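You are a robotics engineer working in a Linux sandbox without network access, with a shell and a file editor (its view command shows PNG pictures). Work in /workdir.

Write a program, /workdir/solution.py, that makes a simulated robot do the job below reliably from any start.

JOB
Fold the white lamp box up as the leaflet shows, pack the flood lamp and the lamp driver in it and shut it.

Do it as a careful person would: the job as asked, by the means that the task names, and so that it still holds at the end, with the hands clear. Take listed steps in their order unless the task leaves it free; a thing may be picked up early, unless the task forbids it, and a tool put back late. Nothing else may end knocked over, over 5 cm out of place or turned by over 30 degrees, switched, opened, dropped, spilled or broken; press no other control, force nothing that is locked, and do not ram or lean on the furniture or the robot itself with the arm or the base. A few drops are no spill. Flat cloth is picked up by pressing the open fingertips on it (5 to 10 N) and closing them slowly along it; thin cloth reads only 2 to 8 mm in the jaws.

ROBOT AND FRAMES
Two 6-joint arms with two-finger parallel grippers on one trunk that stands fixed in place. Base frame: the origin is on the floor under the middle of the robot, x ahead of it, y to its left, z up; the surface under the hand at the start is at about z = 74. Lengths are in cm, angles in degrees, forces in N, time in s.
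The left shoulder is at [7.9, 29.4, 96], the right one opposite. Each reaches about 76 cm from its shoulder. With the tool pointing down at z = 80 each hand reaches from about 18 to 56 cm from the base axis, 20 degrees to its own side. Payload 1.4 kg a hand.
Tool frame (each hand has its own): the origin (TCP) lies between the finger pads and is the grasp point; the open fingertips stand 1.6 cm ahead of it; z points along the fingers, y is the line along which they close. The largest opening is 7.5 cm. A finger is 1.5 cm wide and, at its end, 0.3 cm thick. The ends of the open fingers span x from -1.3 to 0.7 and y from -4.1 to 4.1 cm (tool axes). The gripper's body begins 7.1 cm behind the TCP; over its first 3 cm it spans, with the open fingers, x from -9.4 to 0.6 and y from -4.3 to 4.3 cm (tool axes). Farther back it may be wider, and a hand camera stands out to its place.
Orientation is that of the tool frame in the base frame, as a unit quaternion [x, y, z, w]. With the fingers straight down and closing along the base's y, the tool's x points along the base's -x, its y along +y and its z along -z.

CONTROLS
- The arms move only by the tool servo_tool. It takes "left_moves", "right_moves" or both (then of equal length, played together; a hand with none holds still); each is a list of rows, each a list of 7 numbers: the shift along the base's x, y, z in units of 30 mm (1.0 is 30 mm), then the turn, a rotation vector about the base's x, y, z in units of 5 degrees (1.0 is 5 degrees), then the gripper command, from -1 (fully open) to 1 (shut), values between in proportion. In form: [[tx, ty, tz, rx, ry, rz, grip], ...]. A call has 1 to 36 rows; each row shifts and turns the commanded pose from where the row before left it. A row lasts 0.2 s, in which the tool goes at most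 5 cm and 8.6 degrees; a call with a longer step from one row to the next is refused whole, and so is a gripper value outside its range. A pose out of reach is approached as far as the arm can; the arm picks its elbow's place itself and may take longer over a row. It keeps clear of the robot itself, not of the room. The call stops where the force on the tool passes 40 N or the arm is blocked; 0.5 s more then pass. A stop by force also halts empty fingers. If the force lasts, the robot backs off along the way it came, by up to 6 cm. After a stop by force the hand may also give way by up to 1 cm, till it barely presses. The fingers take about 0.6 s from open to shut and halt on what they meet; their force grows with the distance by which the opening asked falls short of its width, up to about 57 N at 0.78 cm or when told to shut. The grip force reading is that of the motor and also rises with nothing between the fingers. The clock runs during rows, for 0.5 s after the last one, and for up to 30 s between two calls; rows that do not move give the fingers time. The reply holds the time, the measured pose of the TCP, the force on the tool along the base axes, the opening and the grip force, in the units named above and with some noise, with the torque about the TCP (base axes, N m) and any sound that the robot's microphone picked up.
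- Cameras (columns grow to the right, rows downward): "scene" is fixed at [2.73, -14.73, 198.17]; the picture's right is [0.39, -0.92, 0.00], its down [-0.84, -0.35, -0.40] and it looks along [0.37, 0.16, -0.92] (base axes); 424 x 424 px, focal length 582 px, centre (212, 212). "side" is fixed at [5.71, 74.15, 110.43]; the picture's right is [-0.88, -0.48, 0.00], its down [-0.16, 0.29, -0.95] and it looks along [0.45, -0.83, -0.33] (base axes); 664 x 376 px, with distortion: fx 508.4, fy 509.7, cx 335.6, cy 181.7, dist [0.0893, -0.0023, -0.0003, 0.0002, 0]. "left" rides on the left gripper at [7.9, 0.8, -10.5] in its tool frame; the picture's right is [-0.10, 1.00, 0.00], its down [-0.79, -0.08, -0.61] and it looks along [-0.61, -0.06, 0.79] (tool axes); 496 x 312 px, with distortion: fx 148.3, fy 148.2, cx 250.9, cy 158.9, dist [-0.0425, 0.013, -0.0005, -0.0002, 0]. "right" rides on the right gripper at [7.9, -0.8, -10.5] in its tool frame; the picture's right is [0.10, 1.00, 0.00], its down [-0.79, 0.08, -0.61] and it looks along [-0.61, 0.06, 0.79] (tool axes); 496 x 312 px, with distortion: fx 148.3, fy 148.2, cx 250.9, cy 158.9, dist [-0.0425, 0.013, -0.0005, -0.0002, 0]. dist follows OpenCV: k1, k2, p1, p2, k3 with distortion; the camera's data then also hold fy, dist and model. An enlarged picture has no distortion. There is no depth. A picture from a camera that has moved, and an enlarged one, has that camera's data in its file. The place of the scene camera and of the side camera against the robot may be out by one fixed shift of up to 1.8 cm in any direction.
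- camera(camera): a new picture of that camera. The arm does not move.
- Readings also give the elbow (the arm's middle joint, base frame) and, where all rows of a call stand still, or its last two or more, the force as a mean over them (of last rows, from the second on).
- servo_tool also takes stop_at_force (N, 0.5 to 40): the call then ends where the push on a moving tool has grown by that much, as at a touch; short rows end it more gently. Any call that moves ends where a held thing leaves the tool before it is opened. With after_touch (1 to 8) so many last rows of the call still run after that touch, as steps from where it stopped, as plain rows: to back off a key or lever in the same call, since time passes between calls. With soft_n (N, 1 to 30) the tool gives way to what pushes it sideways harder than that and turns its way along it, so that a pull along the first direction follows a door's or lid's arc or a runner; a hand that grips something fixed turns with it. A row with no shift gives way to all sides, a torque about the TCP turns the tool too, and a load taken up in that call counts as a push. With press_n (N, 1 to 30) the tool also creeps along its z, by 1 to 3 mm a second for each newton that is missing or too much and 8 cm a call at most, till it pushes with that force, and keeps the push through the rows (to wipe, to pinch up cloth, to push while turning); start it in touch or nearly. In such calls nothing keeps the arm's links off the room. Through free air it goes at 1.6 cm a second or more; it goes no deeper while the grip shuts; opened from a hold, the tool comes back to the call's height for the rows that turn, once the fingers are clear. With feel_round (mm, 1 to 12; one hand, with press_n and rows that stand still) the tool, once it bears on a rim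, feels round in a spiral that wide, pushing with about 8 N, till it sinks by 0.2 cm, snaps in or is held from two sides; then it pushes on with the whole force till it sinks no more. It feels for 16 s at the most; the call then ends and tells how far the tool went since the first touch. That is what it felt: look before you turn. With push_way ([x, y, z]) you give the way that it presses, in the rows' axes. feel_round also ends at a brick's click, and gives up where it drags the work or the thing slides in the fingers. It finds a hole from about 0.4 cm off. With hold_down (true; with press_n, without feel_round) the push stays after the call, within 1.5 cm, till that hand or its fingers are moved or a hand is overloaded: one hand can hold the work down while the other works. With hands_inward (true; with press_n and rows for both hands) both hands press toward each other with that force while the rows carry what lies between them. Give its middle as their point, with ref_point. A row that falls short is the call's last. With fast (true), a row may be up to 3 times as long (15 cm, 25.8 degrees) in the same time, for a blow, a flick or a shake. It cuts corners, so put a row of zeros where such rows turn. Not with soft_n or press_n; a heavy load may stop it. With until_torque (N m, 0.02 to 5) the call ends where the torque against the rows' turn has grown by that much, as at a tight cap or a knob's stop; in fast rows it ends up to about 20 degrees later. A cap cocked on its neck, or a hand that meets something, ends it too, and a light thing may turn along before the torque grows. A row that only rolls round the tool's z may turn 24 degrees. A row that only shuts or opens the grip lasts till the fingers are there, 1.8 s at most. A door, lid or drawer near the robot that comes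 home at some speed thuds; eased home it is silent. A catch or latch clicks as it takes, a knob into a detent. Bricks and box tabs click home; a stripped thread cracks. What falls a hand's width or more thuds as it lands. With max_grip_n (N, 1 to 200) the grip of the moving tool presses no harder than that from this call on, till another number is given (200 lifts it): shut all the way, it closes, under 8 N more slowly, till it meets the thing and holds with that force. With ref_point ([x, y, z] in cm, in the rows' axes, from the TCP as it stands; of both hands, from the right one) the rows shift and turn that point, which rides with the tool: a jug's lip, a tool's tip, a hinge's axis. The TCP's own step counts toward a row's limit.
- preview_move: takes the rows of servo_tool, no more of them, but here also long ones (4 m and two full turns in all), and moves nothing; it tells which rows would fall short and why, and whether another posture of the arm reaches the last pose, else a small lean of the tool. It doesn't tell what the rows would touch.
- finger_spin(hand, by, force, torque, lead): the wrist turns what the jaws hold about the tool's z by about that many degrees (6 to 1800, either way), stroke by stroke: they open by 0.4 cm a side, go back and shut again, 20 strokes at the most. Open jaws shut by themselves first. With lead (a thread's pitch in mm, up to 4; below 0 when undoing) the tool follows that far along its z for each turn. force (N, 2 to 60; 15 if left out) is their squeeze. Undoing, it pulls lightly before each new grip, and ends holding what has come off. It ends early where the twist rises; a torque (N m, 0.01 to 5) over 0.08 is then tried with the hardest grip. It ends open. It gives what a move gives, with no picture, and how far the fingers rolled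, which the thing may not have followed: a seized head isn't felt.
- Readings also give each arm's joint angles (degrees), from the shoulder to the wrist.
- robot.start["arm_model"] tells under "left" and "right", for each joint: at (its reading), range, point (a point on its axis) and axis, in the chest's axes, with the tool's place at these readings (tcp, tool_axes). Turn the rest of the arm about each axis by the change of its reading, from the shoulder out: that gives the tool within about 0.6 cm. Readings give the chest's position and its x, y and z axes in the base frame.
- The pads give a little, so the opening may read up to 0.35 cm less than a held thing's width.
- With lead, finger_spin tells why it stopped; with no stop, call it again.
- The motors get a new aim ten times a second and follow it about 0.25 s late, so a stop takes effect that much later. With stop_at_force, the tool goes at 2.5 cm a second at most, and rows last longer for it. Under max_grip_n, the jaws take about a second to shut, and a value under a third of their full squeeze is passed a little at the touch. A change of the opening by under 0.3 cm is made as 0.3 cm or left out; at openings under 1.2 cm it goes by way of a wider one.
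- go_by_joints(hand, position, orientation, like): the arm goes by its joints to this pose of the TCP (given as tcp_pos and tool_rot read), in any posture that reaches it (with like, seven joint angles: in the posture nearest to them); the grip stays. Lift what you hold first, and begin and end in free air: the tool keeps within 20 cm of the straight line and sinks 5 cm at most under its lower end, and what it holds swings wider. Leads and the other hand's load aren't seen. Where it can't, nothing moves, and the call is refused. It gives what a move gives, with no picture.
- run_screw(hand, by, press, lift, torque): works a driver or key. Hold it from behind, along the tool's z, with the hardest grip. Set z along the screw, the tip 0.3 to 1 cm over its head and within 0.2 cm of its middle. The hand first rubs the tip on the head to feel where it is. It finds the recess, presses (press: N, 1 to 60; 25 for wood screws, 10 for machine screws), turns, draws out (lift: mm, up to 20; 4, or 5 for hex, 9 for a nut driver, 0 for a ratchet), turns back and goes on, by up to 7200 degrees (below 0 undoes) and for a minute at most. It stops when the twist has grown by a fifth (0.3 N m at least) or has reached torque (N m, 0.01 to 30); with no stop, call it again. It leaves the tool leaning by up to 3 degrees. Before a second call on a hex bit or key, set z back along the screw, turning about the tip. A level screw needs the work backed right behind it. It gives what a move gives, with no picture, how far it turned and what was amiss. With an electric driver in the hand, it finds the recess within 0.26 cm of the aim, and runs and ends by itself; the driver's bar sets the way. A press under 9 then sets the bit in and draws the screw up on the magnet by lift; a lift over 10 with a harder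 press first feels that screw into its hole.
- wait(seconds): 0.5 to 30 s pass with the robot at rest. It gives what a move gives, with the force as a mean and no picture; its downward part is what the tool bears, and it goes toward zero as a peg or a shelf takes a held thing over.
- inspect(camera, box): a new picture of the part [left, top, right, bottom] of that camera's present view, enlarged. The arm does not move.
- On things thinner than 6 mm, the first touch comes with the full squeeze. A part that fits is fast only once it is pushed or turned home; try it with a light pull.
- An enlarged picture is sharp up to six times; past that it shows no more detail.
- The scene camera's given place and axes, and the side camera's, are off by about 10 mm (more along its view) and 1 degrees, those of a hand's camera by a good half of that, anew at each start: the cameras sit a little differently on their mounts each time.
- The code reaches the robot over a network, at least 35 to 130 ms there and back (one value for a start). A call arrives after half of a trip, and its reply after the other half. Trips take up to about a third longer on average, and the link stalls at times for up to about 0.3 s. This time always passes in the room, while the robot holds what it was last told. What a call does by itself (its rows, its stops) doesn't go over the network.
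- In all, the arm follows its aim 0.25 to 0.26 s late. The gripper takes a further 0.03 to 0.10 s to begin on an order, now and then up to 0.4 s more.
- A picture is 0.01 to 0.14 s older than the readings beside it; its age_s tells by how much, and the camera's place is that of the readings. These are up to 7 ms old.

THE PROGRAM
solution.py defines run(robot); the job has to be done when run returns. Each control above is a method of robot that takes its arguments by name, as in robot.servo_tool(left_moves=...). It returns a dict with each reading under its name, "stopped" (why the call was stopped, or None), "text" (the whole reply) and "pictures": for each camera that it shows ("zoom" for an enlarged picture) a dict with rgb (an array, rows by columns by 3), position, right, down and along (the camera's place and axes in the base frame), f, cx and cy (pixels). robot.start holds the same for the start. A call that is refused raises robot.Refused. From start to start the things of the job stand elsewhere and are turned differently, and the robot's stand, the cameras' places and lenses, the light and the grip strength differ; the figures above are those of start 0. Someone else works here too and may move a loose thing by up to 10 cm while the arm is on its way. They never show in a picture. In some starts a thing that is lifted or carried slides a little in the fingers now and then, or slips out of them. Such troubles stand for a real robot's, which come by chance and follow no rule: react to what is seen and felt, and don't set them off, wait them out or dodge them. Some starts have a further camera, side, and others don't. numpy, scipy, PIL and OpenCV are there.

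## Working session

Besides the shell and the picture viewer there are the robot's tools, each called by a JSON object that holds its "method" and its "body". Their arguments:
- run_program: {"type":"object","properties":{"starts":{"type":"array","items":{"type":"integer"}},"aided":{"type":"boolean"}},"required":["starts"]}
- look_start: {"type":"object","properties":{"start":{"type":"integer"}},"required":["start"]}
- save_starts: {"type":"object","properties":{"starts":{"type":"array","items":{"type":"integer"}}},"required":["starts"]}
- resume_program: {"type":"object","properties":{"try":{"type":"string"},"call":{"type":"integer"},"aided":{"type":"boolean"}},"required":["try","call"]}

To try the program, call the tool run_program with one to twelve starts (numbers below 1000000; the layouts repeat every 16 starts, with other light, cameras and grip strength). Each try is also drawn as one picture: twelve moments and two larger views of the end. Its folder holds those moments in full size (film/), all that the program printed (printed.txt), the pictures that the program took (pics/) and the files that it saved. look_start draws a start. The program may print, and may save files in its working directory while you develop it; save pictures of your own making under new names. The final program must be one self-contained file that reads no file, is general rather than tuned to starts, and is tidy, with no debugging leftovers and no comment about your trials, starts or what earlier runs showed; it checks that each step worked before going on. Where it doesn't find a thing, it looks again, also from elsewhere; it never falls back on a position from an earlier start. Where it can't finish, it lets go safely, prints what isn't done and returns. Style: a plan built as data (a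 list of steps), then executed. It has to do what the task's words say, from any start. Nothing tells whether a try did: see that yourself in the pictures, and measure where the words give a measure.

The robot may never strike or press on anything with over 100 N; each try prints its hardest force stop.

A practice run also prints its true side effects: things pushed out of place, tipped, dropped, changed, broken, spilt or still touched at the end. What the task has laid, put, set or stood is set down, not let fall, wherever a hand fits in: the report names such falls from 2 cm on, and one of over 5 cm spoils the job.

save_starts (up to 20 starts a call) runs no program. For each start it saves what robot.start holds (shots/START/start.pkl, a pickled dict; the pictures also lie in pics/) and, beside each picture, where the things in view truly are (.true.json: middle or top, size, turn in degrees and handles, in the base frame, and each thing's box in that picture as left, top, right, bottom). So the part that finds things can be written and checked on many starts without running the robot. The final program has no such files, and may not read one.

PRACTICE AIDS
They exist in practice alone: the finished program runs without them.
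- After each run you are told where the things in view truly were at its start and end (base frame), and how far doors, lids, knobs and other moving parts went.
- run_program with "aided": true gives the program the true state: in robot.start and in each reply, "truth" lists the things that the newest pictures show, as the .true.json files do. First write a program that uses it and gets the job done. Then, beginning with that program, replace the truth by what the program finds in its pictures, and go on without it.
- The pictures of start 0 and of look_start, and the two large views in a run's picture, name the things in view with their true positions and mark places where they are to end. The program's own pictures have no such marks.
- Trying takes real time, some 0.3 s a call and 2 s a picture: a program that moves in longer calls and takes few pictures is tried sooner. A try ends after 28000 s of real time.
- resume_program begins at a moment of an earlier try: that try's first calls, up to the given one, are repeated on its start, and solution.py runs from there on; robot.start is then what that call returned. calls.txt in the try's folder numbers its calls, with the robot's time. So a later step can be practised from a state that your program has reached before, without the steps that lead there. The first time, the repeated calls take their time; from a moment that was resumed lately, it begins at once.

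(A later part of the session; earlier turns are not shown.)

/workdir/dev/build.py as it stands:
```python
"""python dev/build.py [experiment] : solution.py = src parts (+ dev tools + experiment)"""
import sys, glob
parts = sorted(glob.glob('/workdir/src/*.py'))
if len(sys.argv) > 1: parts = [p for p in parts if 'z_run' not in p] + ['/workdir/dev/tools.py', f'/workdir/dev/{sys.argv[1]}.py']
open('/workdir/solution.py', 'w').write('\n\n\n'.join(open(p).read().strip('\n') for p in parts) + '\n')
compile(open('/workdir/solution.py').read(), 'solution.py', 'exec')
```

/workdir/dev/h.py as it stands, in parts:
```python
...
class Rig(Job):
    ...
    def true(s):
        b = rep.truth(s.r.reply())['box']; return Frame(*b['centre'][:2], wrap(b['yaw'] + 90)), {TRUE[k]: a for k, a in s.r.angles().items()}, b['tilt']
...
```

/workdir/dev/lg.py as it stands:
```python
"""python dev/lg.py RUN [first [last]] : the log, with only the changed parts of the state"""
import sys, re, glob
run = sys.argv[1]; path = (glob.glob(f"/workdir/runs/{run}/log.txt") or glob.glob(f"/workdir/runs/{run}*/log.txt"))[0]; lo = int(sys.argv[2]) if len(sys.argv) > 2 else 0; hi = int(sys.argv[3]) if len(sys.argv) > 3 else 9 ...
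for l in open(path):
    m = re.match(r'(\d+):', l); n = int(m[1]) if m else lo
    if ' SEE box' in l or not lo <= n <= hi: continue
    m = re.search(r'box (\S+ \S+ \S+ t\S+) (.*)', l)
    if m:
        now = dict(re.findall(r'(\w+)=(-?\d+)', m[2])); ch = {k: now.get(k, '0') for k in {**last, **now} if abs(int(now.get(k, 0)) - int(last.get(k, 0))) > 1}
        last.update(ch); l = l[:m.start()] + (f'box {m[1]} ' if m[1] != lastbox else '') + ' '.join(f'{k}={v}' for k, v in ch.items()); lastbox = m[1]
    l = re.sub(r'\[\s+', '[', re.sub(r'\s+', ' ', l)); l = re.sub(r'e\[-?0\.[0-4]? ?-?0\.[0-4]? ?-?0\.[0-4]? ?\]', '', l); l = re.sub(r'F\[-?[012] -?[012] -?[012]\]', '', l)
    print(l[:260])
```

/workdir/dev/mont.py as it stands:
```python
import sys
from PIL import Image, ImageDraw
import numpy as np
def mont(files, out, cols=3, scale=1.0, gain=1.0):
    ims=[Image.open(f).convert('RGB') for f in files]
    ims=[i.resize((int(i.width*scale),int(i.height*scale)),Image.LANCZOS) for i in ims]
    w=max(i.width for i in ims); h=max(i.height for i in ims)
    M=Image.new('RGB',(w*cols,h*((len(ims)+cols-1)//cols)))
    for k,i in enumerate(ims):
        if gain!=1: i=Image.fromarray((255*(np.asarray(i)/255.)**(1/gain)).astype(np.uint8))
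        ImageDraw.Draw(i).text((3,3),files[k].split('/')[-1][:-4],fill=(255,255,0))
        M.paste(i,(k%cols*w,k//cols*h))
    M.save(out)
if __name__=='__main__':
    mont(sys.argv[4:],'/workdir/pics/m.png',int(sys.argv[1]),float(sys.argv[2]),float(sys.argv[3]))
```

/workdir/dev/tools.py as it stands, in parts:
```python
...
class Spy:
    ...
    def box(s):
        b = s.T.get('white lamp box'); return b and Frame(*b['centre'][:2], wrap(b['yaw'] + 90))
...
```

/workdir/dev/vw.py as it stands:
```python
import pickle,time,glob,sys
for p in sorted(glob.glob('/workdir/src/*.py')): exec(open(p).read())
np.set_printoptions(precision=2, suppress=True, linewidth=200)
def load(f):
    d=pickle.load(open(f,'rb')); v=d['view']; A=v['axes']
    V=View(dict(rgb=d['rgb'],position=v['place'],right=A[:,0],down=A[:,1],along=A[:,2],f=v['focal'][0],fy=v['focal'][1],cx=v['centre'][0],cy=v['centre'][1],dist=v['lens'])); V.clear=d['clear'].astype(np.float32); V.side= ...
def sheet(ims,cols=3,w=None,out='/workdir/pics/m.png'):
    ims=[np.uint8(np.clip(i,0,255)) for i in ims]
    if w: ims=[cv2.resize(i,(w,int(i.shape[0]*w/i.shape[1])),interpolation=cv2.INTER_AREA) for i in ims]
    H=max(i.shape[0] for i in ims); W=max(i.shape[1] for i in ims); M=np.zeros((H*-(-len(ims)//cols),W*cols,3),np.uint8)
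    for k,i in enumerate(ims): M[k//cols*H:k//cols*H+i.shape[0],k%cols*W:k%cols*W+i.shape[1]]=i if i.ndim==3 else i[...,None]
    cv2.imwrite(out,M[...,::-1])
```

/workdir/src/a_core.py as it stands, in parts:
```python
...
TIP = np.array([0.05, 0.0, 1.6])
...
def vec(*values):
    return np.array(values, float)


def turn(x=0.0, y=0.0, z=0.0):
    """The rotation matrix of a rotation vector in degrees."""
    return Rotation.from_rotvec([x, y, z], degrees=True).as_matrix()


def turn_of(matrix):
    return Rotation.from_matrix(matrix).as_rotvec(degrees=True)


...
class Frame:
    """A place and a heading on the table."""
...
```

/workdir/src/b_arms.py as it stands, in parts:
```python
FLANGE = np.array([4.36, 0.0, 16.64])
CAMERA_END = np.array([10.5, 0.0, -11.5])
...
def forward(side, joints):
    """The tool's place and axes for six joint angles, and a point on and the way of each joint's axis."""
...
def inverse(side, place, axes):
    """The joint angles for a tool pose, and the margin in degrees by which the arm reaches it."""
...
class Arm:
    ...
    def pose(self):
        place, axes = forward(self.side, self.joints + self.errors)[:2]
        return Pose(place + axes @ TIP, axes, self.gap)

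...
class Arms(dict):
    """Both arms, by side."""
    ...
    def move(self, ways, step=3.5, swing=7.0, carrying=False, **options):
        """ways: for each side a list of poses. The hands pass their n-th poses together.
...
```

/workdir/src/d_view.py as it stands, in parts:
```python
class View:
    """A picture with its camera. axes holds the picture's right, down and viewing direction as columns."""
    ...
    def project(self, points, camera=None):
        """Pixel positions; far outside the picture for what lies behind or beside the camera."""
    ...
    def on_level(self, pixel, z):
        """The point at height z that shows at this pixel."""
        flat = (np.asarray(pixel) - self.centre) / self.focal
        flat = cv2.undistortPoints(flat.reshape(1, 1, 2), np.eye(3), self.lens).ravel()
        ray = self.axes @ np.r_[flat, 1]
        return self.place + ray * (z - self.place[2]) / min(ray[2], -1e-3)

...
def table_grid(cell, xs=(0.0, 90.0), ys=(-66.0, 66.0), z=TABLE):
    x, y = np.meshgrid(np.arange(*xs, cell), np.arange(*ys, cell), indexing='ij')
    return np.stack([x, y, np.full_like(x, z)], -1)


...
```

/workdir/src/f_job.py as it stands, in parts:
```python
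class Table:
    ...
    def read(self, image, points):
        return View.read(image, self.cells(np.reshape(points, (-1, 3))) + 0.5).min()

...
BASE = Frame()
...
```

View /workdir/pics/m.png

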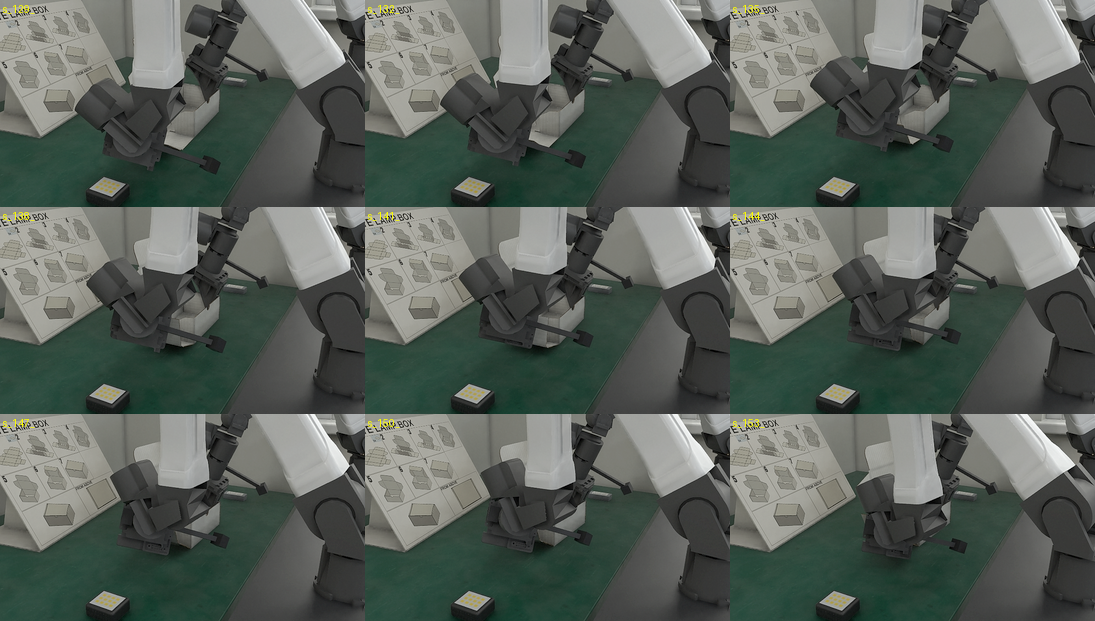

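```bash
cd /workdir && cat > /tmp/m1.py <<'EOF'
exec(open('/workdir/dev/h.py').read())
F=Frame(41,0,0)
def J(*p,side=1,F=F):
    P=F.pose(side,*p); q,m=inverse(side,P.tip-P.axes@TIP,P.axes); w=P.tip+P.axes@(-FLANGE-TIP); c=P.tip+P.axes@(CAMERA_END-TIP); print(p,q.round(),round(m),'wrist',w.round(),'cam',c.round())
for p in [(7.8,16,9,25,12,45),(6.9,11.3,2.5,25,12,45),(7.8,16,9,25,0,45),(7.8,16,9,25,-8,45),(4,11,2.5,20,-12,55),(3,8,2.5,25,-44,40),(4,5,2.5,22,-48,33),(-7,11,2.5,66,-20,33),(-3,6,2.5,62,5,30),(-2.2,3.4,0,0,-22,17),(0,3.9,0,-85,-6,27),(11,9.6,9,0,-15,50),(-3,22,13,0,-25,15)]: J(*p)
EOF
python /tmp/m1.py; python dev/lg.py 035_start14 63 110 | cut -c1-200
```

```text
(7.8, 16, 9, 25, 12, 45) [ 0. 71. 42. 82. 45. 19.] 6 wrist [56. 30. 93.] cam [42. 23. 97.]
(6.9, 11.3, 2.5, 25, 12, 45) [ 6. 73. 53. 64. 44. 27.] 12 wrist [55. 25. 87.] cam [41. 18. 90.]
(7.8, 16, 9, 25, 0, 45) [-0. 54. 71. 55. 45. 25.] 26 wrist [53. 30. 95.] cam [39. 22. 95.]
(7.8, 16, 9, 25, -8, 45) [-0. 46. 86. 38. 45. 29.] 39 wrist [51. 30. 95.] cam [38. 22. 94.]
(4, 11, 2.5, 20, -12, 55) [  4.  50. 107.  -0.  37.  36.] 35 wrist [46. 27. 86.] cam [33. 19. 85.]
(3, 8, 2.5, 25, -44, 40) [ 17.  41. 140. -58.  68.  54.] 30 wrist [36. 21. 87.] cam [28. 10. 80.]
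(4, 5, 2.5, 22, -48, 33) [ 25.  40. 137. -55.  82.  52.] 33 wrist [35. 16. 88.] cam [28.  6. 78.]
(-7, 11, 2.5, 66, -20, 33) [ 13.  26. 150. -25.  64.  86.] 25 wrist [30. 24. 89.] cam [25. 10. 90.]
(-3, 6, 2.5, 62, 5, 30) [ 18.  41. 109.  24.  60.  81.] 37 wrist [41. 18. 90.] cam [34.  5. 93.]
(-2.2, 3.4, 0, 0, -22, 17) [ 35.  35. 119.  -1.  89.  35.] 56 wrist [36.  9. 92.] cam [24.  7. 82.]
(0, 3.9, 0, -85, -6, 27) [ 33.  40. 107.  13.  71. -49.] 65 wrist [39.  8. 92.] cam [39. 19. 81.]
(11, 9.6, 9, 0, -15, 50) [ 8. 46. 87. 19. 44. 20.] 41 wrist [52. 24. 95.] cam [39. 18. 89.]
(-3, 22, 13, 0, -25, 15) [  6.   1. 129.  23.  78.   9.] 46 wrist [ 34.  27. 105.] cam [23. 25. 94.]
63:125s r[21.9 -0.1 11.8] box 35.2 3.9 -96 t0 front=92 back=86 tuck=3 lfe=-17 rfe=-17
63:125s CP walls 
64:129s r[-5. -3.2 8.1] l[-19.7 -5.7 15.9] 
65:132s r[-5.6 -3. 4.2]F[0 1 4] front=90
66:140s r[6.4 1.2 8.8] box 40.2 -0.7 -3 t0 back=84
67:142s r[20. 1.9 12.8] 
67:142s CP turned 
68:145s r[-2.6 -3.4 0.8] l[-2.8 21.9 13. ] front=81
69:147s r[-2.5 -3.7 0.1]F[-1 0 16] 
70:150s l[7.1 11.9 2.5] 
71:157s l[5.5 5.5 4.2]e[1.2 -0.1 1.2] back=52 lbe=153
72:160s l[2.6 15.1 5.8] back=62 lbe=86
73:163s l[-7.9 11. 2.3] lfe=-7
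74:169s l[-5.2 5.6 3.3]e[-1.3 -0.2 0.2] front=75 lfe=160
75:171s l[-2.7 15. 5.7] lfe=90
76:173s r[-3.7 -4. 13.1] 
77:175s r[-2.9 -21.2 16.1] 
78:178s l[-2.4 3.3 0.8] r[-2.8 -22.2 13. ] 
79:180s l[-2.7 3.6 -0.2]e[-0.5 0.2 -0.4]F[0 -2 14] 
80:184s r[7.4 -11.4 1.1]F[3 0 -1] 
81:191s r[6.3 -5.4 4.5]e[1.5 0.1 1.4] box 40.2 -0.6 -3 t0 back=72 rbe=13
82:194s r[3.8 -15. 5.8] 
83:197s r[-8.1 -10.9 1.8] 
84:203s r[-5. -5.7 3.3]e[-1.1 0.2 0.2] front=63 rfe=155
85:205s r[-2.9 -15. 5.8] front=74 rfe=87
86:207s l[-3.6 4. 13.1] 
86:207s CP ears 
87:211s l[-0.2 3.9 1. ] r[-2.8 -22.2 13.1] 
88:213s l[-0.5 4.3 -0.2]e[-0.5 0.4 -0.4]F[1 -3 15] 
89:216s r[-7.9 -6.4 2.9] 
90:218s r[-5.1 -6.5 3.9] front=92
91:221s r[-6.5 -19.8 12.3]e[0.5 0.1 0.3] 
92:223s r[-2.6 -22.7 1. ] 
93:226s r[-2.3 -20.6 -0. ]e[0.3 0.9 -0. ]F[-2 -9 8] 
94:229s r[-2.3 -17.3 5.6]e[0.1 -0.8 0.8]F[-2 -4 5] rt=4 ri=61
95:231s r[-2.5 -24. 4.9] rt=0 ri=28
96:234s r[11.2 -9.5 10.4]e[-0. 0.1 0.9] back=74
97:237s r[3.8 -10. 10.4]e[0.6 -0.4 -0.3]F[3 -1 -2] back=86 lid=-4 rw=49
98:239s r[2.9 -20.9 10.9] back=83 lid=-2 rw=22
98:239s CP righted 
99:241s r[-2.3 -18.7 1.2]e[-0.6 0.1 -0.1] 
100:246s r[-1.5 -7.7 4.9] back=67 rbe=6 rt=8 ri=154
101:248s r[-2.2 -8.2 2.3]e[-0.5 -0.4 -1.4]F[1 2 23] rfe=84 rbe=10 rt=24 ri=156
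103:255s r[-1.9 -7.7 4.8] rt=22
104:259s r[-1.6 -7.9 3. ] rfe=87
105:260s r[-1.7 -8.4 2.9] rfe=83
105:260s tab 9.00 0.57 -0.0 21.4 155.9 
106:262s r[-1.7 -8. 3. ] front=90 rfe=88
107:264s r[-1.9 -8.2 2.7]F[0 1 14] front=92
108:265s r[-2.1 -8.4 2.5]e[-0.4 -0. -0.5]F[0 2 20] 
109:266s r[-2.2 -8.4 2.2]e[-0.5 -0.1 -0.8]F[1 2 22] 
```

```bash
cd /workdir && python - <<'EOF'
import json,glob
for s in range(16):
    T={}
    for f in glob.glob(f'shots/{s}/pics/000_*.true.json'):
        d=json.load(open(f)); 
        for t in (d['things'] if isinstance(d,dict) else d): T[t['name']]=t
    o=[n for n in T if not n.startswith('white lamp box')]
    print(s,[ (n,T[n].get('centre'),T[n].get('yaw'),T[n].get('size') if s==0 else '') for n in o], T['white lamp box']['centre'][:2])
EOF
grep -h "edge" runs/03*/log.txt | cut -c1-120
```

```text
0 [('flood lamp', [42.2, 34.8, 75.2], 115.0, [5.6, 5.0, 2.4]), ('lamp driver', [49.5, -24.1, 74.9], 42.0, [7.0, 3.2, 1.8])] [44.1, 5.0]
1 [('flood lamp', [54.2, 28.6, 75.2], 172.0, ''), ('lamp driver', [54.9, -35.1, 74.9], -62.0, ''), ('red lead', [37.9, 66.9, 74.3], None, ''), ('red plug', [47.2, 69.3, 74.6], -90.0, '')] [42.6, -12.1]
2 [('flood lamp', [41.8, 35.8, 75.2], 142.0, ''), ('lamp driver', [49.4, -25.0, 74.9], -168.0, '')] [36.3, -2.1]
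3 [('flood lamp', [40.8, 31.5, 75.2], 168.0, ''), ('lamp driver', [44.3, -39.6, 74.9], -80.0, '')] [31.5, 3.3]
4 [('flood lamp', [42.3, 21.8, 75.2], -126.0, ''), ('lamp driver', [29.7, -39.1, 74.9], -69.0, '')] [48.8, -4.7]
5 [('flood lamp', [41.4, 29.4, 75.2], 81.0, ''), ('lamp driver', [54.8, -50.3, 74.9], -106.0, ''), ('red lead', [32.9, 56.9, 74.3], None, ''), ('red plug', [42.2, 54.6, 74.6], -90.0, '')] [37.8, -17.8]
6 [('flood lamp', [45.5, 28.2, 75.2], -37.0, ''), ('lamp driver', [42.7, -39.7, 74.9], -148.0, ''), ('red plug', [37.2, 59.3, 74.6], -90.0, ''), ('red lead', [27.9, 56.9, 74.3], None, '')] [36.3, -8.8]
7 [('flood lamp', [33.9, 31.2, 75.2], -24.0, ''), ('lamp driver', [35.1, -21.2, 74.9], -27.0, '')] [43.9, 7.1]
8 [('flood lamp', [47.3, 19.3, 75.2], -116.0, ''), ('lamp driver', [44.1, -36.4, 74.9], 110.0, ''), ('red plug', [37.2, 54.3, 74.6], -90.0, ''), ('red lead', [27.9, 51.9, 74.3], None, '')] [33.7, -17.4]
9 [('flood lamp', [30.5, 33.3, 75.2], 168.0, ''), ('lamp driver', [45.9, -33.2, 74.9], 118.0, '')] [35.3, -16.3]
10 [('flood lamp', [37.7, 33.8, 75.2], 85.0, ''), ('lamp driver', [44.5, -26.8, 74.9], 81.0, '')] [24.9, -7.2]
11 [('flood lamp', [22.6, 35.9, 75.2], 154.0, ''), ('lamp driver', [29.8, -20.9, 74.9], -42.0, '')] [35.3, 7.7]
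12 [('flood lamp', [20.9, 25.4, 75.2], -16.0, ''), ('lamp driver', [24.5, -43.1, 74.9], 148.0, '')] [27.2, -3.7]
13 [('flood lamp', [36.1, 21.7, 75.2], 57.0, ''), ('lamp driver', [56.2, -45.1, 74.9], -107.0, '')] [43.1, -17.1]
14 [('flood lamp', [47.8, 21.9, 75.2], 70.0, ''), ('lamp driver', [35.5, -28.2, 74.9], 165.0, ''), ('red lead', [32.9, 66.9, 74.3], None, ''), ('red plug', [42.2, 64.6, 74.6], -90.0, '')] [36.7, -0.6]
15 [('flood lamp', [42.6, 28.4, 75.2], -130.0, ''), ('lamp driver', [55.9, -32.1, 74.9], -120.0, '')] [36.9, -1.8]
12:9s blank (43.9,5.2,63.6) true (44.1,5.0,63.0) edge 22.0 8 {'ld': ('(49.3,-23.7,40.8)', [49.5, -24.1, 74.9]), 'fl': ('
12:10s blank (36.7,-0.2,-32.4) true (36.7,-0.6,-34.0) edge 22.0 7 {'ld': ('(36.1,-27.6,-12.6)', [35.5, -28.2, 74.9]), 'f
12:10s blank (38.7,-17.0,44.7) true (37.8,-17.8,43.0) edge 22.0 8 {'fl': ('(40.8,31.3,78.6)', [41.4, 29.4, 75.2]), 'ld':
```

```bash
cd /workdir && ls shots/12/pics; python dev/mont.py 4 0.9 1.2 shots/12/pics/000_scene.png shots/10/pics/000_scene.png shots/3/pics/000_scene.png shots/14/pics/000_scene.png
```

```text
000_left.json
000_left.png
000_left.true.json
000_right.json
000_right.png
000_right.true.json
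000_scene.json
000_scene.png
000_scene.true.json
000_side.json
000_side.png
000_side.true.json
```

View /workdir/pics/m.png

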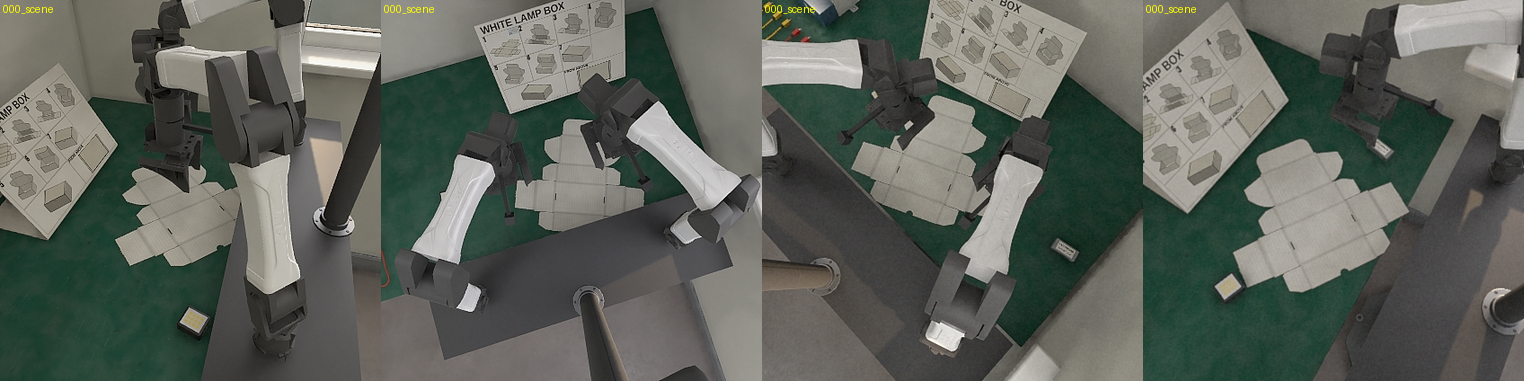

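```bash
cd /workdir && cat > dev/e29.py <<'EOF'
def run(robot):
    arms = Arms(robot); arms.move({1: [BASE.pose(1, 40, 14, 12)], -1: [BASE.pose(-1, 35, 40, 20)]}); a = arms[1]; rng = np.random.default_rng(0); out = []; t0 = time.time()
    while len(out) < 1400 and time.time() - t0 < 500:
        p = (*rng.uniform((20, -15, -1), (42, 40, 16)), *rng.uniform((-130, -50, -25), (85, 10, 70))); P = BASE.pose(1, *p)
        place = P.tip - P.axes @ TIP; q, m = inverse(1, place, P.axes); w = P.tip + P.axes @ (-FLANGE - TIP); c = P.tip + P.axes @ (CAMERA_END - TIP)
        if m < 2 or not (17 < w[0] < 30 or 10 < c[0] < 24) or w[0] < 17 or c[0] < 8: continue
        r = robot.preview_move(left_moves=[[*map(float, (place - a.command[0]) / 3), *map(float, turn_of(P.axes @ a.command[1].T) / 5), 1.0]])
        out.append((p, r['text']))
    pickle.dump(out, open('map.pkl', 'wb')); print(len(out), out[:3])
EOF
python dev/build.py e29
```

```text
(no output)
```

{"method": "run_program", "body": {"starts": [10], "aided": true}}

```text
start 10: the program ran to its end; ended at 109 s after 1401 calls; force stops 0; side effects: none; picture: runs/037_start10/film.png
truly, at the start (base frame, cm): white lamp box middle [24.9, -7.2, 74.1], turned -111.0 degrees; flood lamp middle [37.7, 33.8, 75.2], turned 85.0 degrees; white lamp box inside top [25.3, -7.3, 74.2], turned -111.0 degrees; lamp driver middle [44.5, -26.8, 74.9], turned 81.0 degrees; white lamp box left inner wall middle [31.5, 9.9, 74.1], turned to -0.0 degrees (shut 90.0, open 0.0); white lamp box left wall top middle [30.3, 6.8, 74.1], turned to -0.0 degrees (shut 90.0, open 0.0); white lamp box left outer wall middle [29.1, 3.7, 74.1], turned to -0.0 degrees (shut 90.0, open 0.0); white lamp box left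 front ear middle [21.2, 5.6, 74.1], turned to -0.0 degrees (shut 90.0, open 0.0); white lamp box left back ear middle [36.2, -0.2, 74.1], turned to 0.0 degrees (shut 90.0, open 0.0); white lamp box left lid wing middle [43.8, -3.7, 74.1], turned to 0.0 degrees (shut 90.0, open 0.0); white lamp box right back ear middle [28.5, -19.9, 74.1], turned to 0.0 degrees (shut 90.0, open 0.0); white lamp box back wall middle [32.5, -10.2, 74.1], turned to -0.0 degrees (shut 90.0, open 0.0); white lamp box front wall middle [17.3, -4.2, 74.1], turned to 0.0 degrees (shut 90.0, open 0.0); white lamp box right outer wall middle [20.6, -18.1, 74.1], turned to -0.0 degrees (shut 90.0, open 0.0); white lamp box right lid wing middle [36.5, -22.5, 74.1], turned to 0.0 degrees (shut 90.0, open 0.0); white lamp box right wall top middle [19.4, -21.2, 74.1], turned to -0.0 degrees (shut 90.0, open 0.0)
truly, at the end (base frame, cm): white lamp box middle [24.9, -7.2, 74.1], turned -111.0 degrees; flood lamp middle [37.7, 33.8, 75.2], turned 85.0 degrees; white lamp box inside top [25.3, -7.3, 74.2], turned -111.0 degrees; lamp driver middle [44.5, -26.8, 74.9], turned 81.0 degrees; white lamp box left inner wall middle [31.5, 9.9, 74.1], turned to -0.0 degrees (shut 90.0, open 0.0); white lamp box left wall top middle [30.3, 6.8, 74.1], turned to -0.0 degrees (shut 90.0, open 0.0); white lamp box left back ear middle [36.2, -0.2, 74.1], turned to 0.0 degrees (shut 90.0, open 0.0); white lamp box left outer wall middle [29.1, 3.7, 74.1], turned to -0.0 degrees (shut 90.0, open 0.0); white lamp box left lid wing middle [43.8, -3.7, 74.1], turned to 0.0 degrees (shut 90.0, open 0.0); white lamp box left front ear middle [21.2, 5.6, 74.1], turned to -0.0 degrees (shut 90.0, open 0.0); white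 lamp box right lid wing middle [36.5, -22.5, 74.1], turned to 0.0 degrees (shut 90.0, open 0.0); white lamp box back wall middle [32.5, -10.2, 74.1], turned to -0.0 degrees (shut 90.0, open 0.0); white lamp box right back ear middle [28.5, -19.9, 74.1], turned to 0.0 degrees (shut 90.0, open 0.0); white lamp box lid middle [40.1, -13.1, 74.1], turned to -0.0 degrees (shut 90.0, open 0.0); white lamp box right inner wall middle [18.3, -24.2, 74.1], turned to -0.0 degrees (shut 90.0, open 0.0); white lamp box front wall middle [17.3, -4.2, 74.1], turned to 0.0 degrees (shut 90.0, open 0.0)
truly, parts that move: white lamp box left inner wall turns from 90 (shut) to 0 (open) degrees: -0 at the start, -0 to -0 on the way, -0 at the end; white lamp box left wall top turns from 90 (shut) to 0 (open) degrees: -0 at the start, -0 to -0 on the way, -0 at the end; white lamp box left outer wall turns from 90 (shut) to 0 (open) degrees: -0 at the start, -0 to -0 on the way, -0 at the end; white lamp box left front ear turns from 90 (shut) to 0 (open) degrees: -0 at the start, -0 to -0 on the way, -0 at the end; white lamp box left back ear turns from 90 (shut) to 0 (open) degrees: 0 at the start, 0 to 0 on the way, 0 at the end; white lamp box left lid wing turns from 90 (shut) to 0 (open) degrees: 0 at the start, 0 to 0 on the way, 0 at the end; white lamp box right back ear turns from 90 (shut) to 0 (open) degrees: 0 at the start, 0 to 0 on the way, 0 at the end; white lamp box back wall turns from 90 (shut) to 0 (open) degrees: -0 at the start, -0 to -0 on the way, -0 at the end
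1400 [((np.float64(26.593661591822467), np.float64(8.247797165871216), np.float64(-0.5185655905271296), np.float64(-103.27909555259376), np.float64(-9.762535118382182), np.float64(36.48300359955376)), 'every row is in reach'), ((np.float64(35.14582807256068), np.float64(6.390678318850707), np.float64(1.2966405853809908), np.float64(25.119993141727576), np.float64(-18.478740651456448), np.float64(4.472978178100789)), 'every row is in reach'), ((np.float64(30.688377894299357), np.float64(33.921830889195014), np.float64(14.878739771256244), np.float64(-53.074032707549904), np.float64(-15.708210156214342), np.float64(5.577592152214503)), 'every row is in reach')]
```

```bash
cd /workdir && cat > /tmp/m2.py <<'EOF'
exec(open('/workdir/dev/h.py').read())
import pickle, collections
D=pickle.load(open('/workdir/runs/037_start10/map.pkl','rb'))
print(collections.Counter(re.sub(r'[\d.]+','#',t)[:150] for p,t in D).most_common(6))
bad=np.array(['body' in t for p,t in D]); P=[BASE.pose(1,*p) for p,t in D]
place=np.array([p.tip-p.axes@TIP for p in P]); AX=np.array([p.axes for p in P])
Q=[inverse(1,a,b)[0] for a,b in zip(place,AX)]; PT=np.array([forward(1,q)[2] for q in Q]); LK=np.array([turn(z=-q[0])@turn(y=sum(q[1:4])) for q in Q])
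def dist(X,box):  # signed distance to platform box x<box[0], z in box[1..2]
    dx=X[...,0]-box[0]; dz=np.maximum(box[1]-X[...,2],X[...,2]-box[2]); return np.hypot(np.maximum(dx,0),np.maximum(dz,0))+np.minimum(np.maximum(dx,dz),0)
pts={'cam':place+AX@vec(8.9,.8,-11.8),'wrist':PT[:,4],'cuff':PT[:,3],'body':place+AX@vec(-4.4,0,-8.1),'mid':place+AX@vec(-4.4,0,-13),'back':PT[:,4]+LK@vec(-4,0,0)}
d={k:dist(v,(15,83,89)) for k,v in pts.items()}
for k in d: print(k,'ok min',np.sort(d[k][~bad])[:6].round(1))
rad={k:np.sort(d[k][~bad])[0] for k in d}
m=np.min([d[k]-rad[k] for k in d],0); print('bad margin',np.sort(m[bad])[::-1][:40].round(1),bad.sum())
for i in np.argsort(-m*bad)[:10]: print(np.round(D[i][0]),{k:round(d[k][i]-rad[k],1) for k in d},np.round(Q[i]),re.sub('.*short by','',D[i][1])[:30])
EOF
python /tmp/m2.py
```

```text
[('every row is in reach', 1234), ("left hand would fall short: row # (row #: the arm would meet the robot's body; short by # cm and # degrees; no clear posture reaches the last pose fro", 155), ("left hand would fall short: row # (row #: the arm would meet the robot's body; short by # cm and # degrees; another posture of the arm reaches the las", 11)]
cam ok min [-1.8 -1.5 -1.5 -1.3 -1.3 -1.2]
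wrist ok min [3.1 3.3 3.4 3.8 4.2 4.3]
cuff ok min [2.9 3.3 4.5 4.7 5.  5.1]
body ok min [3.9 4.9 5.3 5.5 5.6 5.7]
mid ok min [4.8 5.  5.  5.1 5.4 5.5]
back ok min [4.8 4.9 5.1 5.2 5.9 6.2]
bad margin [8.3 8.2 7.5 7.3 7.2 7.1 6.7 6.4 6.  5.7 5.3 5.1 5.  4.7 4.6 4.5 4.3 4.3 4.2 4.2 4.2 4.2 4.2 4.  3.9 3.9 3.9 3.8 3.8 3.8 3.8 3.7 3.7 3.7 3.7 3.6 3.5 3.5 3.5 3.4] 166
[ 28.  26.  14.  14. -26.  21.] {'cam': np.float64(8.3), 'wrist': np.float64(14.5), 'cuff': np.float64(20.0), 'body': np.float64(11.0), 'mid': np.float64(11.2), 'back': np.float64(16.0)} [-12. -23. 148.  32.  64.   7.]  0.3 cm and 1.0 degrees; no cl
[ 23.  38.  14.  47. -21.  -3.] {'cam': np.float64(10.7), 'wrist': np.float64(14.8), 'cuff': np.float64(21.6), 'body': np.float64(8.2), 'mid': np.float64(10.3), 'back': np.float64(15.2)} [-39. -26. 144.  43.  79.  10.]  3.0 cm and 5.0 degrees; no cl
[ 27.  26.  13.  12. -26.  27.] {'cam': np.float64(7.5), 'wrist': np.float64(13.3), 'cuff': np.float64(19.0), 'body': np.float64(10.1), 'mid': np.float64(10.2), 'back': np.float64(14.7)} [-16. -22. 150.  32.  57.   2.]  0.8 cm and 2.0 degrees; no cl
[ 26.  31.  11.  22. -22.  25.] {'cam': np.float64(7.3), 'wrist': np.float64(12.0), 'cuff': np.float64(18.3), 'body': np.float64(8.9), 'mid': np.float64(8.8), 'back': np.float64(12.8)} [-30.  -9. 145.  37.  57.  -6.]  0.4 cm and 1.0 degrees; no cl
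[ 27.  30.  -1. -20. -11.  49.] {'cam': np.float64(7.2), 'wrist': np.float64(9.6), 'cuff': np.float64(12.8), 'body': np.float64(10.2), 'mid': np.float64(8.5), 'back': np.float64(11.0)} [-31.  37. 133.  31.  44. -61.]  2.4 cm and 5.0 degrees; no cl
[ 23.  26.   9. -14. -14. -12.] {'cam': np.float64(7.2), 'wrist': np.float64(11.6), 'cuff': np.float64(18.0), 'body': np.float64(7.1), 'mid': np.float64(7.8), 'back': np.float64(12.4)} [ 28. -11. 147.  37. 108.  13.]  0.9 cm and 1.0 degrees; no cl
[20. 30. 10.  0.  0. -5.] {'cam': np.float64(9.7), 'wrist': np.float64(12.9), 'cuff': np.float64(19.5), 'body': np.float64(6.7), 'mid': np.float64(8.5), 'back': np.float64(13.8)} [  5. -10. 145.  46.  95.   5.]  2.4 cm and 0.0 degrees; no cl
[26.  5. -0.  0. -3. 64.] {'cam': np.float64(6.4), 'wrist': np.float64(11.9), 'cuff': np.float64(7.9), 'body': np.float64(12.1), 'mid': np.float64(10.5), 'back': np.float64(13.2)} [ 19.  49. 147. -53.  33.  39.]  1.2 cm and 4.0 degrees; no cl
[21. 28. 15. 35. -5. 47.] {'cam': np.float64(13.0), 'wrist': np.float64(10.0), 'cuff': np.float64(17.1), 'body': np.float64(6.0), 'mid': np.float64(6.7), 'back': np.float64(8.8)} [-38.   9. 135.  66.  51. -14.]  2.2 cm and 5.0 degrees; no cl
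[ 21.  22.  10. -12.  -9.  22.] {'cam': np.float64(6.7), 'wrist': np.float64(11.4), 'cuff': np.float64(17.7), 'body': np.float64(5.7), 'mid': np.float64(7.2), 'back': np.float64(12.5)} [  8. -22. 153.  36.  70.  -1.]  3.2 cm and 4.0 degrees; no cl
```

```bash
cd /workdir && cat >> /tmp/m2.py <<'EOF'
print('-----')
def seg(X,a,b):
    t=np.clip(np.sum((X-a)*(b-a),-1)/np.sum((b-a)**2,-1),0,1); return np.linalg.norm(X-a-(b-a)*t[:,None],axis=1)
F={}
for k,X in pts.items():
    F[k+'-upper']=seg(X,PT[:,1],PT[:,2]); F[k+'-base']=seg(X,PT[:,0]-[0,0,10],PT[:,0]+[0,0,1])
    for x0 in (8,10,12,15):
        for z0,z1 in ((83,89),(80,86),(85,89),(70,89),(70,86),(83,87),(80,83),(85,87),(87,89)): F[f'{k}-box{x0},{z0},{z1}']=dist(X,(x0,z0,z1))
left=bad.copy()
for it in range(6):
    k=max(F,key=lambda k:np.sum(left&(F[k]<np.sort(F[k][~bad])[1]))); th=np.sort(F[k][~bad])[1]; n=np.sum(left&(F[k]<th)); left&=~(F[k]<th); print(k,round(th,1),n,left.sum())
for i in np.nonzero(left)[0][:14]: print(np.round(D[i][0]),np.round(Q[i]),'cam',pts['cam'][i].round(),'wr',pts['wrist'][i].round(),re.sub('.*short by','',D[i][1])[:12])
EOF
python /tmp/m2.py | sed -n '/-----/,$p'
```

```text
-----
cam-box15,70,86 1.2 102 64
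cam-base 6.4 15 49
mid-box8,83,89 11.8 7 42
cam-upper 5.9 4 38
cuff-box15,80,83 8.0 3 35
cam-box8,83,89 2.7 2 33
[ 29.  35.  -0.  47. -25.  54.] [-48.  55. 116.  42.  38. -18.] cam [17. 41. 83.] wr [26. 52. 82.]  2.2 cm and 
[ 28.  11.   3. -53. -37.   2.] [ 59.  17. 145.  -5. 120.  -1.] cam [17. 19. 84.] wr [19.  8. 93.]  2.0 cm and 
[ 32.  11.   3.  33. -43.  -2.] [ 48.  14. 153. -18. 121.  72.] cam [17.  6. 81.] wr [22. 12. 93.]  1.7 cm and 
[ 27. -11.   8. -57. -40.  44.] [ 71.  26. 134. -37. 110.   3.] cam [18.  2. 81.] wr [17. -2. 95.]  3.4 cm and 
[ 32.  31.   7.   6. -32.  34.] [-30.   8. 146.  13.  45. -19.] cam [17. 37. 86.] wr [26. 42. 96.]  0.3 cm and 
[ 26.  31.  11.  22. -22.  25.] [-30.  -9. 145.  37.  57.  -6.] cam [13. 33. 94.] wr [ 24.  40. 101.]  0.4 cm and 
[ 30. -13.   1. -43. -36.  -7.] [ 72.  65.  58.  52. 126.  27.] cam [17. -7. 84.] wr [ 22. -18.  92.]  3.2 cm and 
[ 32.  -3.   9.   8. -43.  53.] [ 44.  28. 154. -71.  84.  57.] cam [17.  3. 83.] wr [25. 12. 92.]  0.8 cm and 
[ 30.  12.  11.  12. -31.  64.] [  3.  20. 166. -62.  34.  46.] cam [17. 20. 86.] wr [27. 29. 92.]  0.6 cm and 
[  22.    5.    3. -124.   10.   -2.] [ 61.  30. 113.  44.  82. -63.] cam [30. 11. 90.] wr [22.  0. 96.]  0.3 cm and 
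[  21.   29.    7. -113.    3.  -23.] [ 41.   6. 148.  44. 105. -70.] cam [26. 31. 96.] wr [20. 18. 96.]  0.7 cm and 
[ 27.   4.  10. -17. -11.  63.] [ 24.  15. 156. -40.  42.  31.] cam [17. 17. 85.] wr [28. 20. 94.]  0.7 cm and 
[ 32.  28.   2.  35. -38.  46.] [-33.  34. 148. -13.  31.   8.] cam [17. 32. 82.] wr [25. 43. 86.]  1.0 cm and 
[ 30.  29.   2.  39. -40. -24.] [ 19.   6. 171. -30. 123.  47.] cam [17. 21. 79.] wr [21. 25. 92.]  2.5 cm and 
```

```bash
cd /workdir && cat >> /tmp/m2.py <<'EOF'
print('=====')
from scipy.optimize import minimize
def margins(v):
    cam=place+AX@vec(v[0],.8,v[1]); box=(v[2],v[3],v[4]); 
    return np.array([dist(cam,box)-v[5],dist(PT[:,4],box)-v[6],dist(PT[:,3],box)-v[7],seg(cam,PT[:,1],PT[:,2])-v[8],seg(cam,PT[:,0]-[0,0,10],PT[:,0]+[0,0,1])-v[9],seg(pts['mid'],PT[:,1],PT[:,2])-v[10]])
def loss(v): m=margins(v).min(0); return np.sum(np.minimum(np.logaddexp(0,np.where(bad,m,-m)*3),4))
best=min((minimize(loss,vec(8.9,-11.8,15,80,86,2.5,5,5,7,7,9)+np.random.randn(11)*.7,method='Powell') for _ in range(8)),key=lambda r:r.fun)
v=best.x; print(v.round(1),best.fun); M=margins(v); m=M.min(0); print('miss',np.sum(bad&(m>0)),'false',np.sum(~bad&(m<0)),np.bincount(M.argmin(0)[bad]))
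for i in np.nonzero(bad&(m>.3)|~bad&(m<-.3))[0][:24]: print(bad[i],np.round(D[i][0]),np.round(Q[i]),'cam',pts['cam'][i].round(),'wr',pts['wrist'][i].round(),M[:,i].round(),re.sub('.*short by','',D[i][1])[:8])
EOF
python /tmp/m2.py | sed -n '/=====/,$p'
```

```text
=====
[  8.8 -12.7  13.8  79.4  84.4   3.7   5.7   6.1   5.9   6.   11.4] 83.8508057053466
miss 17 false 5 [132   7   1  14   8   4]
True [ 20.  40.   4. -31. -17.   3.] [-32. -15. 163.  18.  79. -62.] cam [10. 45. 88.] wr [19. 38. 97.] [ 1.  8. 14. 10. 10.  3.]  1.1 cm 
True [ 21. -13.   0. -93.  -5.  38.] [ 69.  36. 120. -14.  81. -21.] cam [22.  3. 80.] wr [20. -5. 91.] [ 4.  3.  7. 27. 26. 23.]  0.6 cm 
True [ 32.  31.   7.   6. -32.  34.] [-30.   8. 146.  13.  45. -19.] cam [17. 37. 86.] wr [26. 42. 96.] [ 0. 11. 15.  9.  7. 11.]  0.3 cm 
True [  22.    5.    3. -124.   10.   -2.] [ 61.  30. 113.  44.  82. -63.] cam [30. 11. 90.] wr [22.  0. 96.] [13.  8. 15. 22. 24. 18.]  0.3 cm 
True [  21.   29.    7. -113.    3.  -23.] [ 41.   6. 148.  44. 105. -70.] cam [26. 31. 96.] wr [20. 18. 96.] [14.  7. 14. 12. 14.  4.]  0.7 cm 
True [ 33. -13.  10. -11. -48.  -9.] [ 71.  54.  62.  55. 138.  56.] cam [ 17. -12.  87.] wr [ 22. -16.  99.] [ 0. 11. 17. 25. 37. 19.]  0.3 cm 
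False [ 27.  40.   3. -25. -22.  22.] [-40.  10. 144.  23.  59. -64.] cam [15. 48. 84.] wr [24. 45. 95.] [-2.  9. 15. 16. 15. 10.] every ro
True [  21.   22.    3. -129.    0.   17.] [  27.  -13.  164.   21.   75. -102.] cam [28. 32. 88.] wr [19. 24. 96.] [11.  7. 13. 15. 16.  2.]  1.5 cm 
True [  26.  -12.    4. -116.  -21.   17.] [ 74.  40.  99.  19. 104. -46.] cam [26. -1. 90.] wr [ 18. -11.  95.] [10.  6. 12. 25. 31. 23.]  0.6 cm 
True [  23.   31.    0. -111.   -8.   -4.] [ 17.   2. 169.   3.  96. -94.] cam [25. 38. 89.] wr [19. 26. 92.] [ 8.  3.  9. 14. 14.  3.]  1.6 cm 
True [  21.    2.   -1. -115.    0.    2.] [ 67.  35. 118.  26.  89. -49.] cam [26. 10. 86.] wr [19. -1. 91.] [ 9.  3.  9. 21. 22. 20.]  2.2 cm 
True [ 21. -12.   4. -30. -17. -10.] [ 75.  62.  55.  69. 109.  45.] cam [10. -9. 89.] wr [ 19. -17.  96.] [ 2.  7. 13. 18. 33. 17.]  0.8 cm 
False [ 21.  40.   2. -55.   0.  28.] [-41.  19. 140.  41.  69. -99.] cam [16. 53. 84.] wr [23. 45. 93.] [-1.  7. 13. 20. 19.  9.] every ro
False [ 29.  40.  14. -25. -45.  47.] [-56.  15. 127.  63.  28. -96.] cam [17. 49. 86.] wr [20. 51. 99.] [-1. 11. 17. 17. 16. 11.] every ro
```

```bash
cd /workdir && cat > /tmp/m3.py <<'EOF'
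exec(open('/workdir/dev/vw.py').read())
S=pickle.load(open('/workdir/shots/10/start.pkl','rb')); V=View(S['pictures']['scene'])
f=lambda x,y:((x-381)/.9,y/.9)
a,b=V.on_level(f(508,114),74),V.on_level(f(636,72),74); print(a,b)
for top,foot in ((f(474,27),a),):
    for z in range(80,104,3): print(z,V.on_level(top,z))
for s in range(16):
    S=pickle.load(open(f'/workdir/shots/{s}/start.pkl','rb')); V=View(S['pictures']['scene']); g=table_grid(.5,(0,90),(-50,50)); I=V.read(V.rgb,V.project(g))
    if s==0: ims=[]
    I=np.ascontiguousarray(I[::-1,::-1]); 
    for x in (55,60,65,70): cv2.line(I,(0,int((90-x)*2)),(200,int((90-x)*2)),(255,0,0) if x==55 else (255,255,0),1)
    cv2.line(I,(100,0),(100,180),(0,255,255),1); ims.append(I)
sheet(ims,8)
EOF
python /tmp/m3.py
```

```text
[61.61 10.27 74.  ] [ 63.09 -37.64  74.  ]
80 [92.24 12.42 80.  ]
83 [89.96 12.06 83.  ]
86 [87.68 11.69 86.  ]
89 [85.41 11.32 89.  ]
92 [83.13 10.96 92.  ]
95 [80.85 10.59 95.  ]
98 [78.57 10.22 98.  ]
101 [ 76.29   9.86 101.  ]
```

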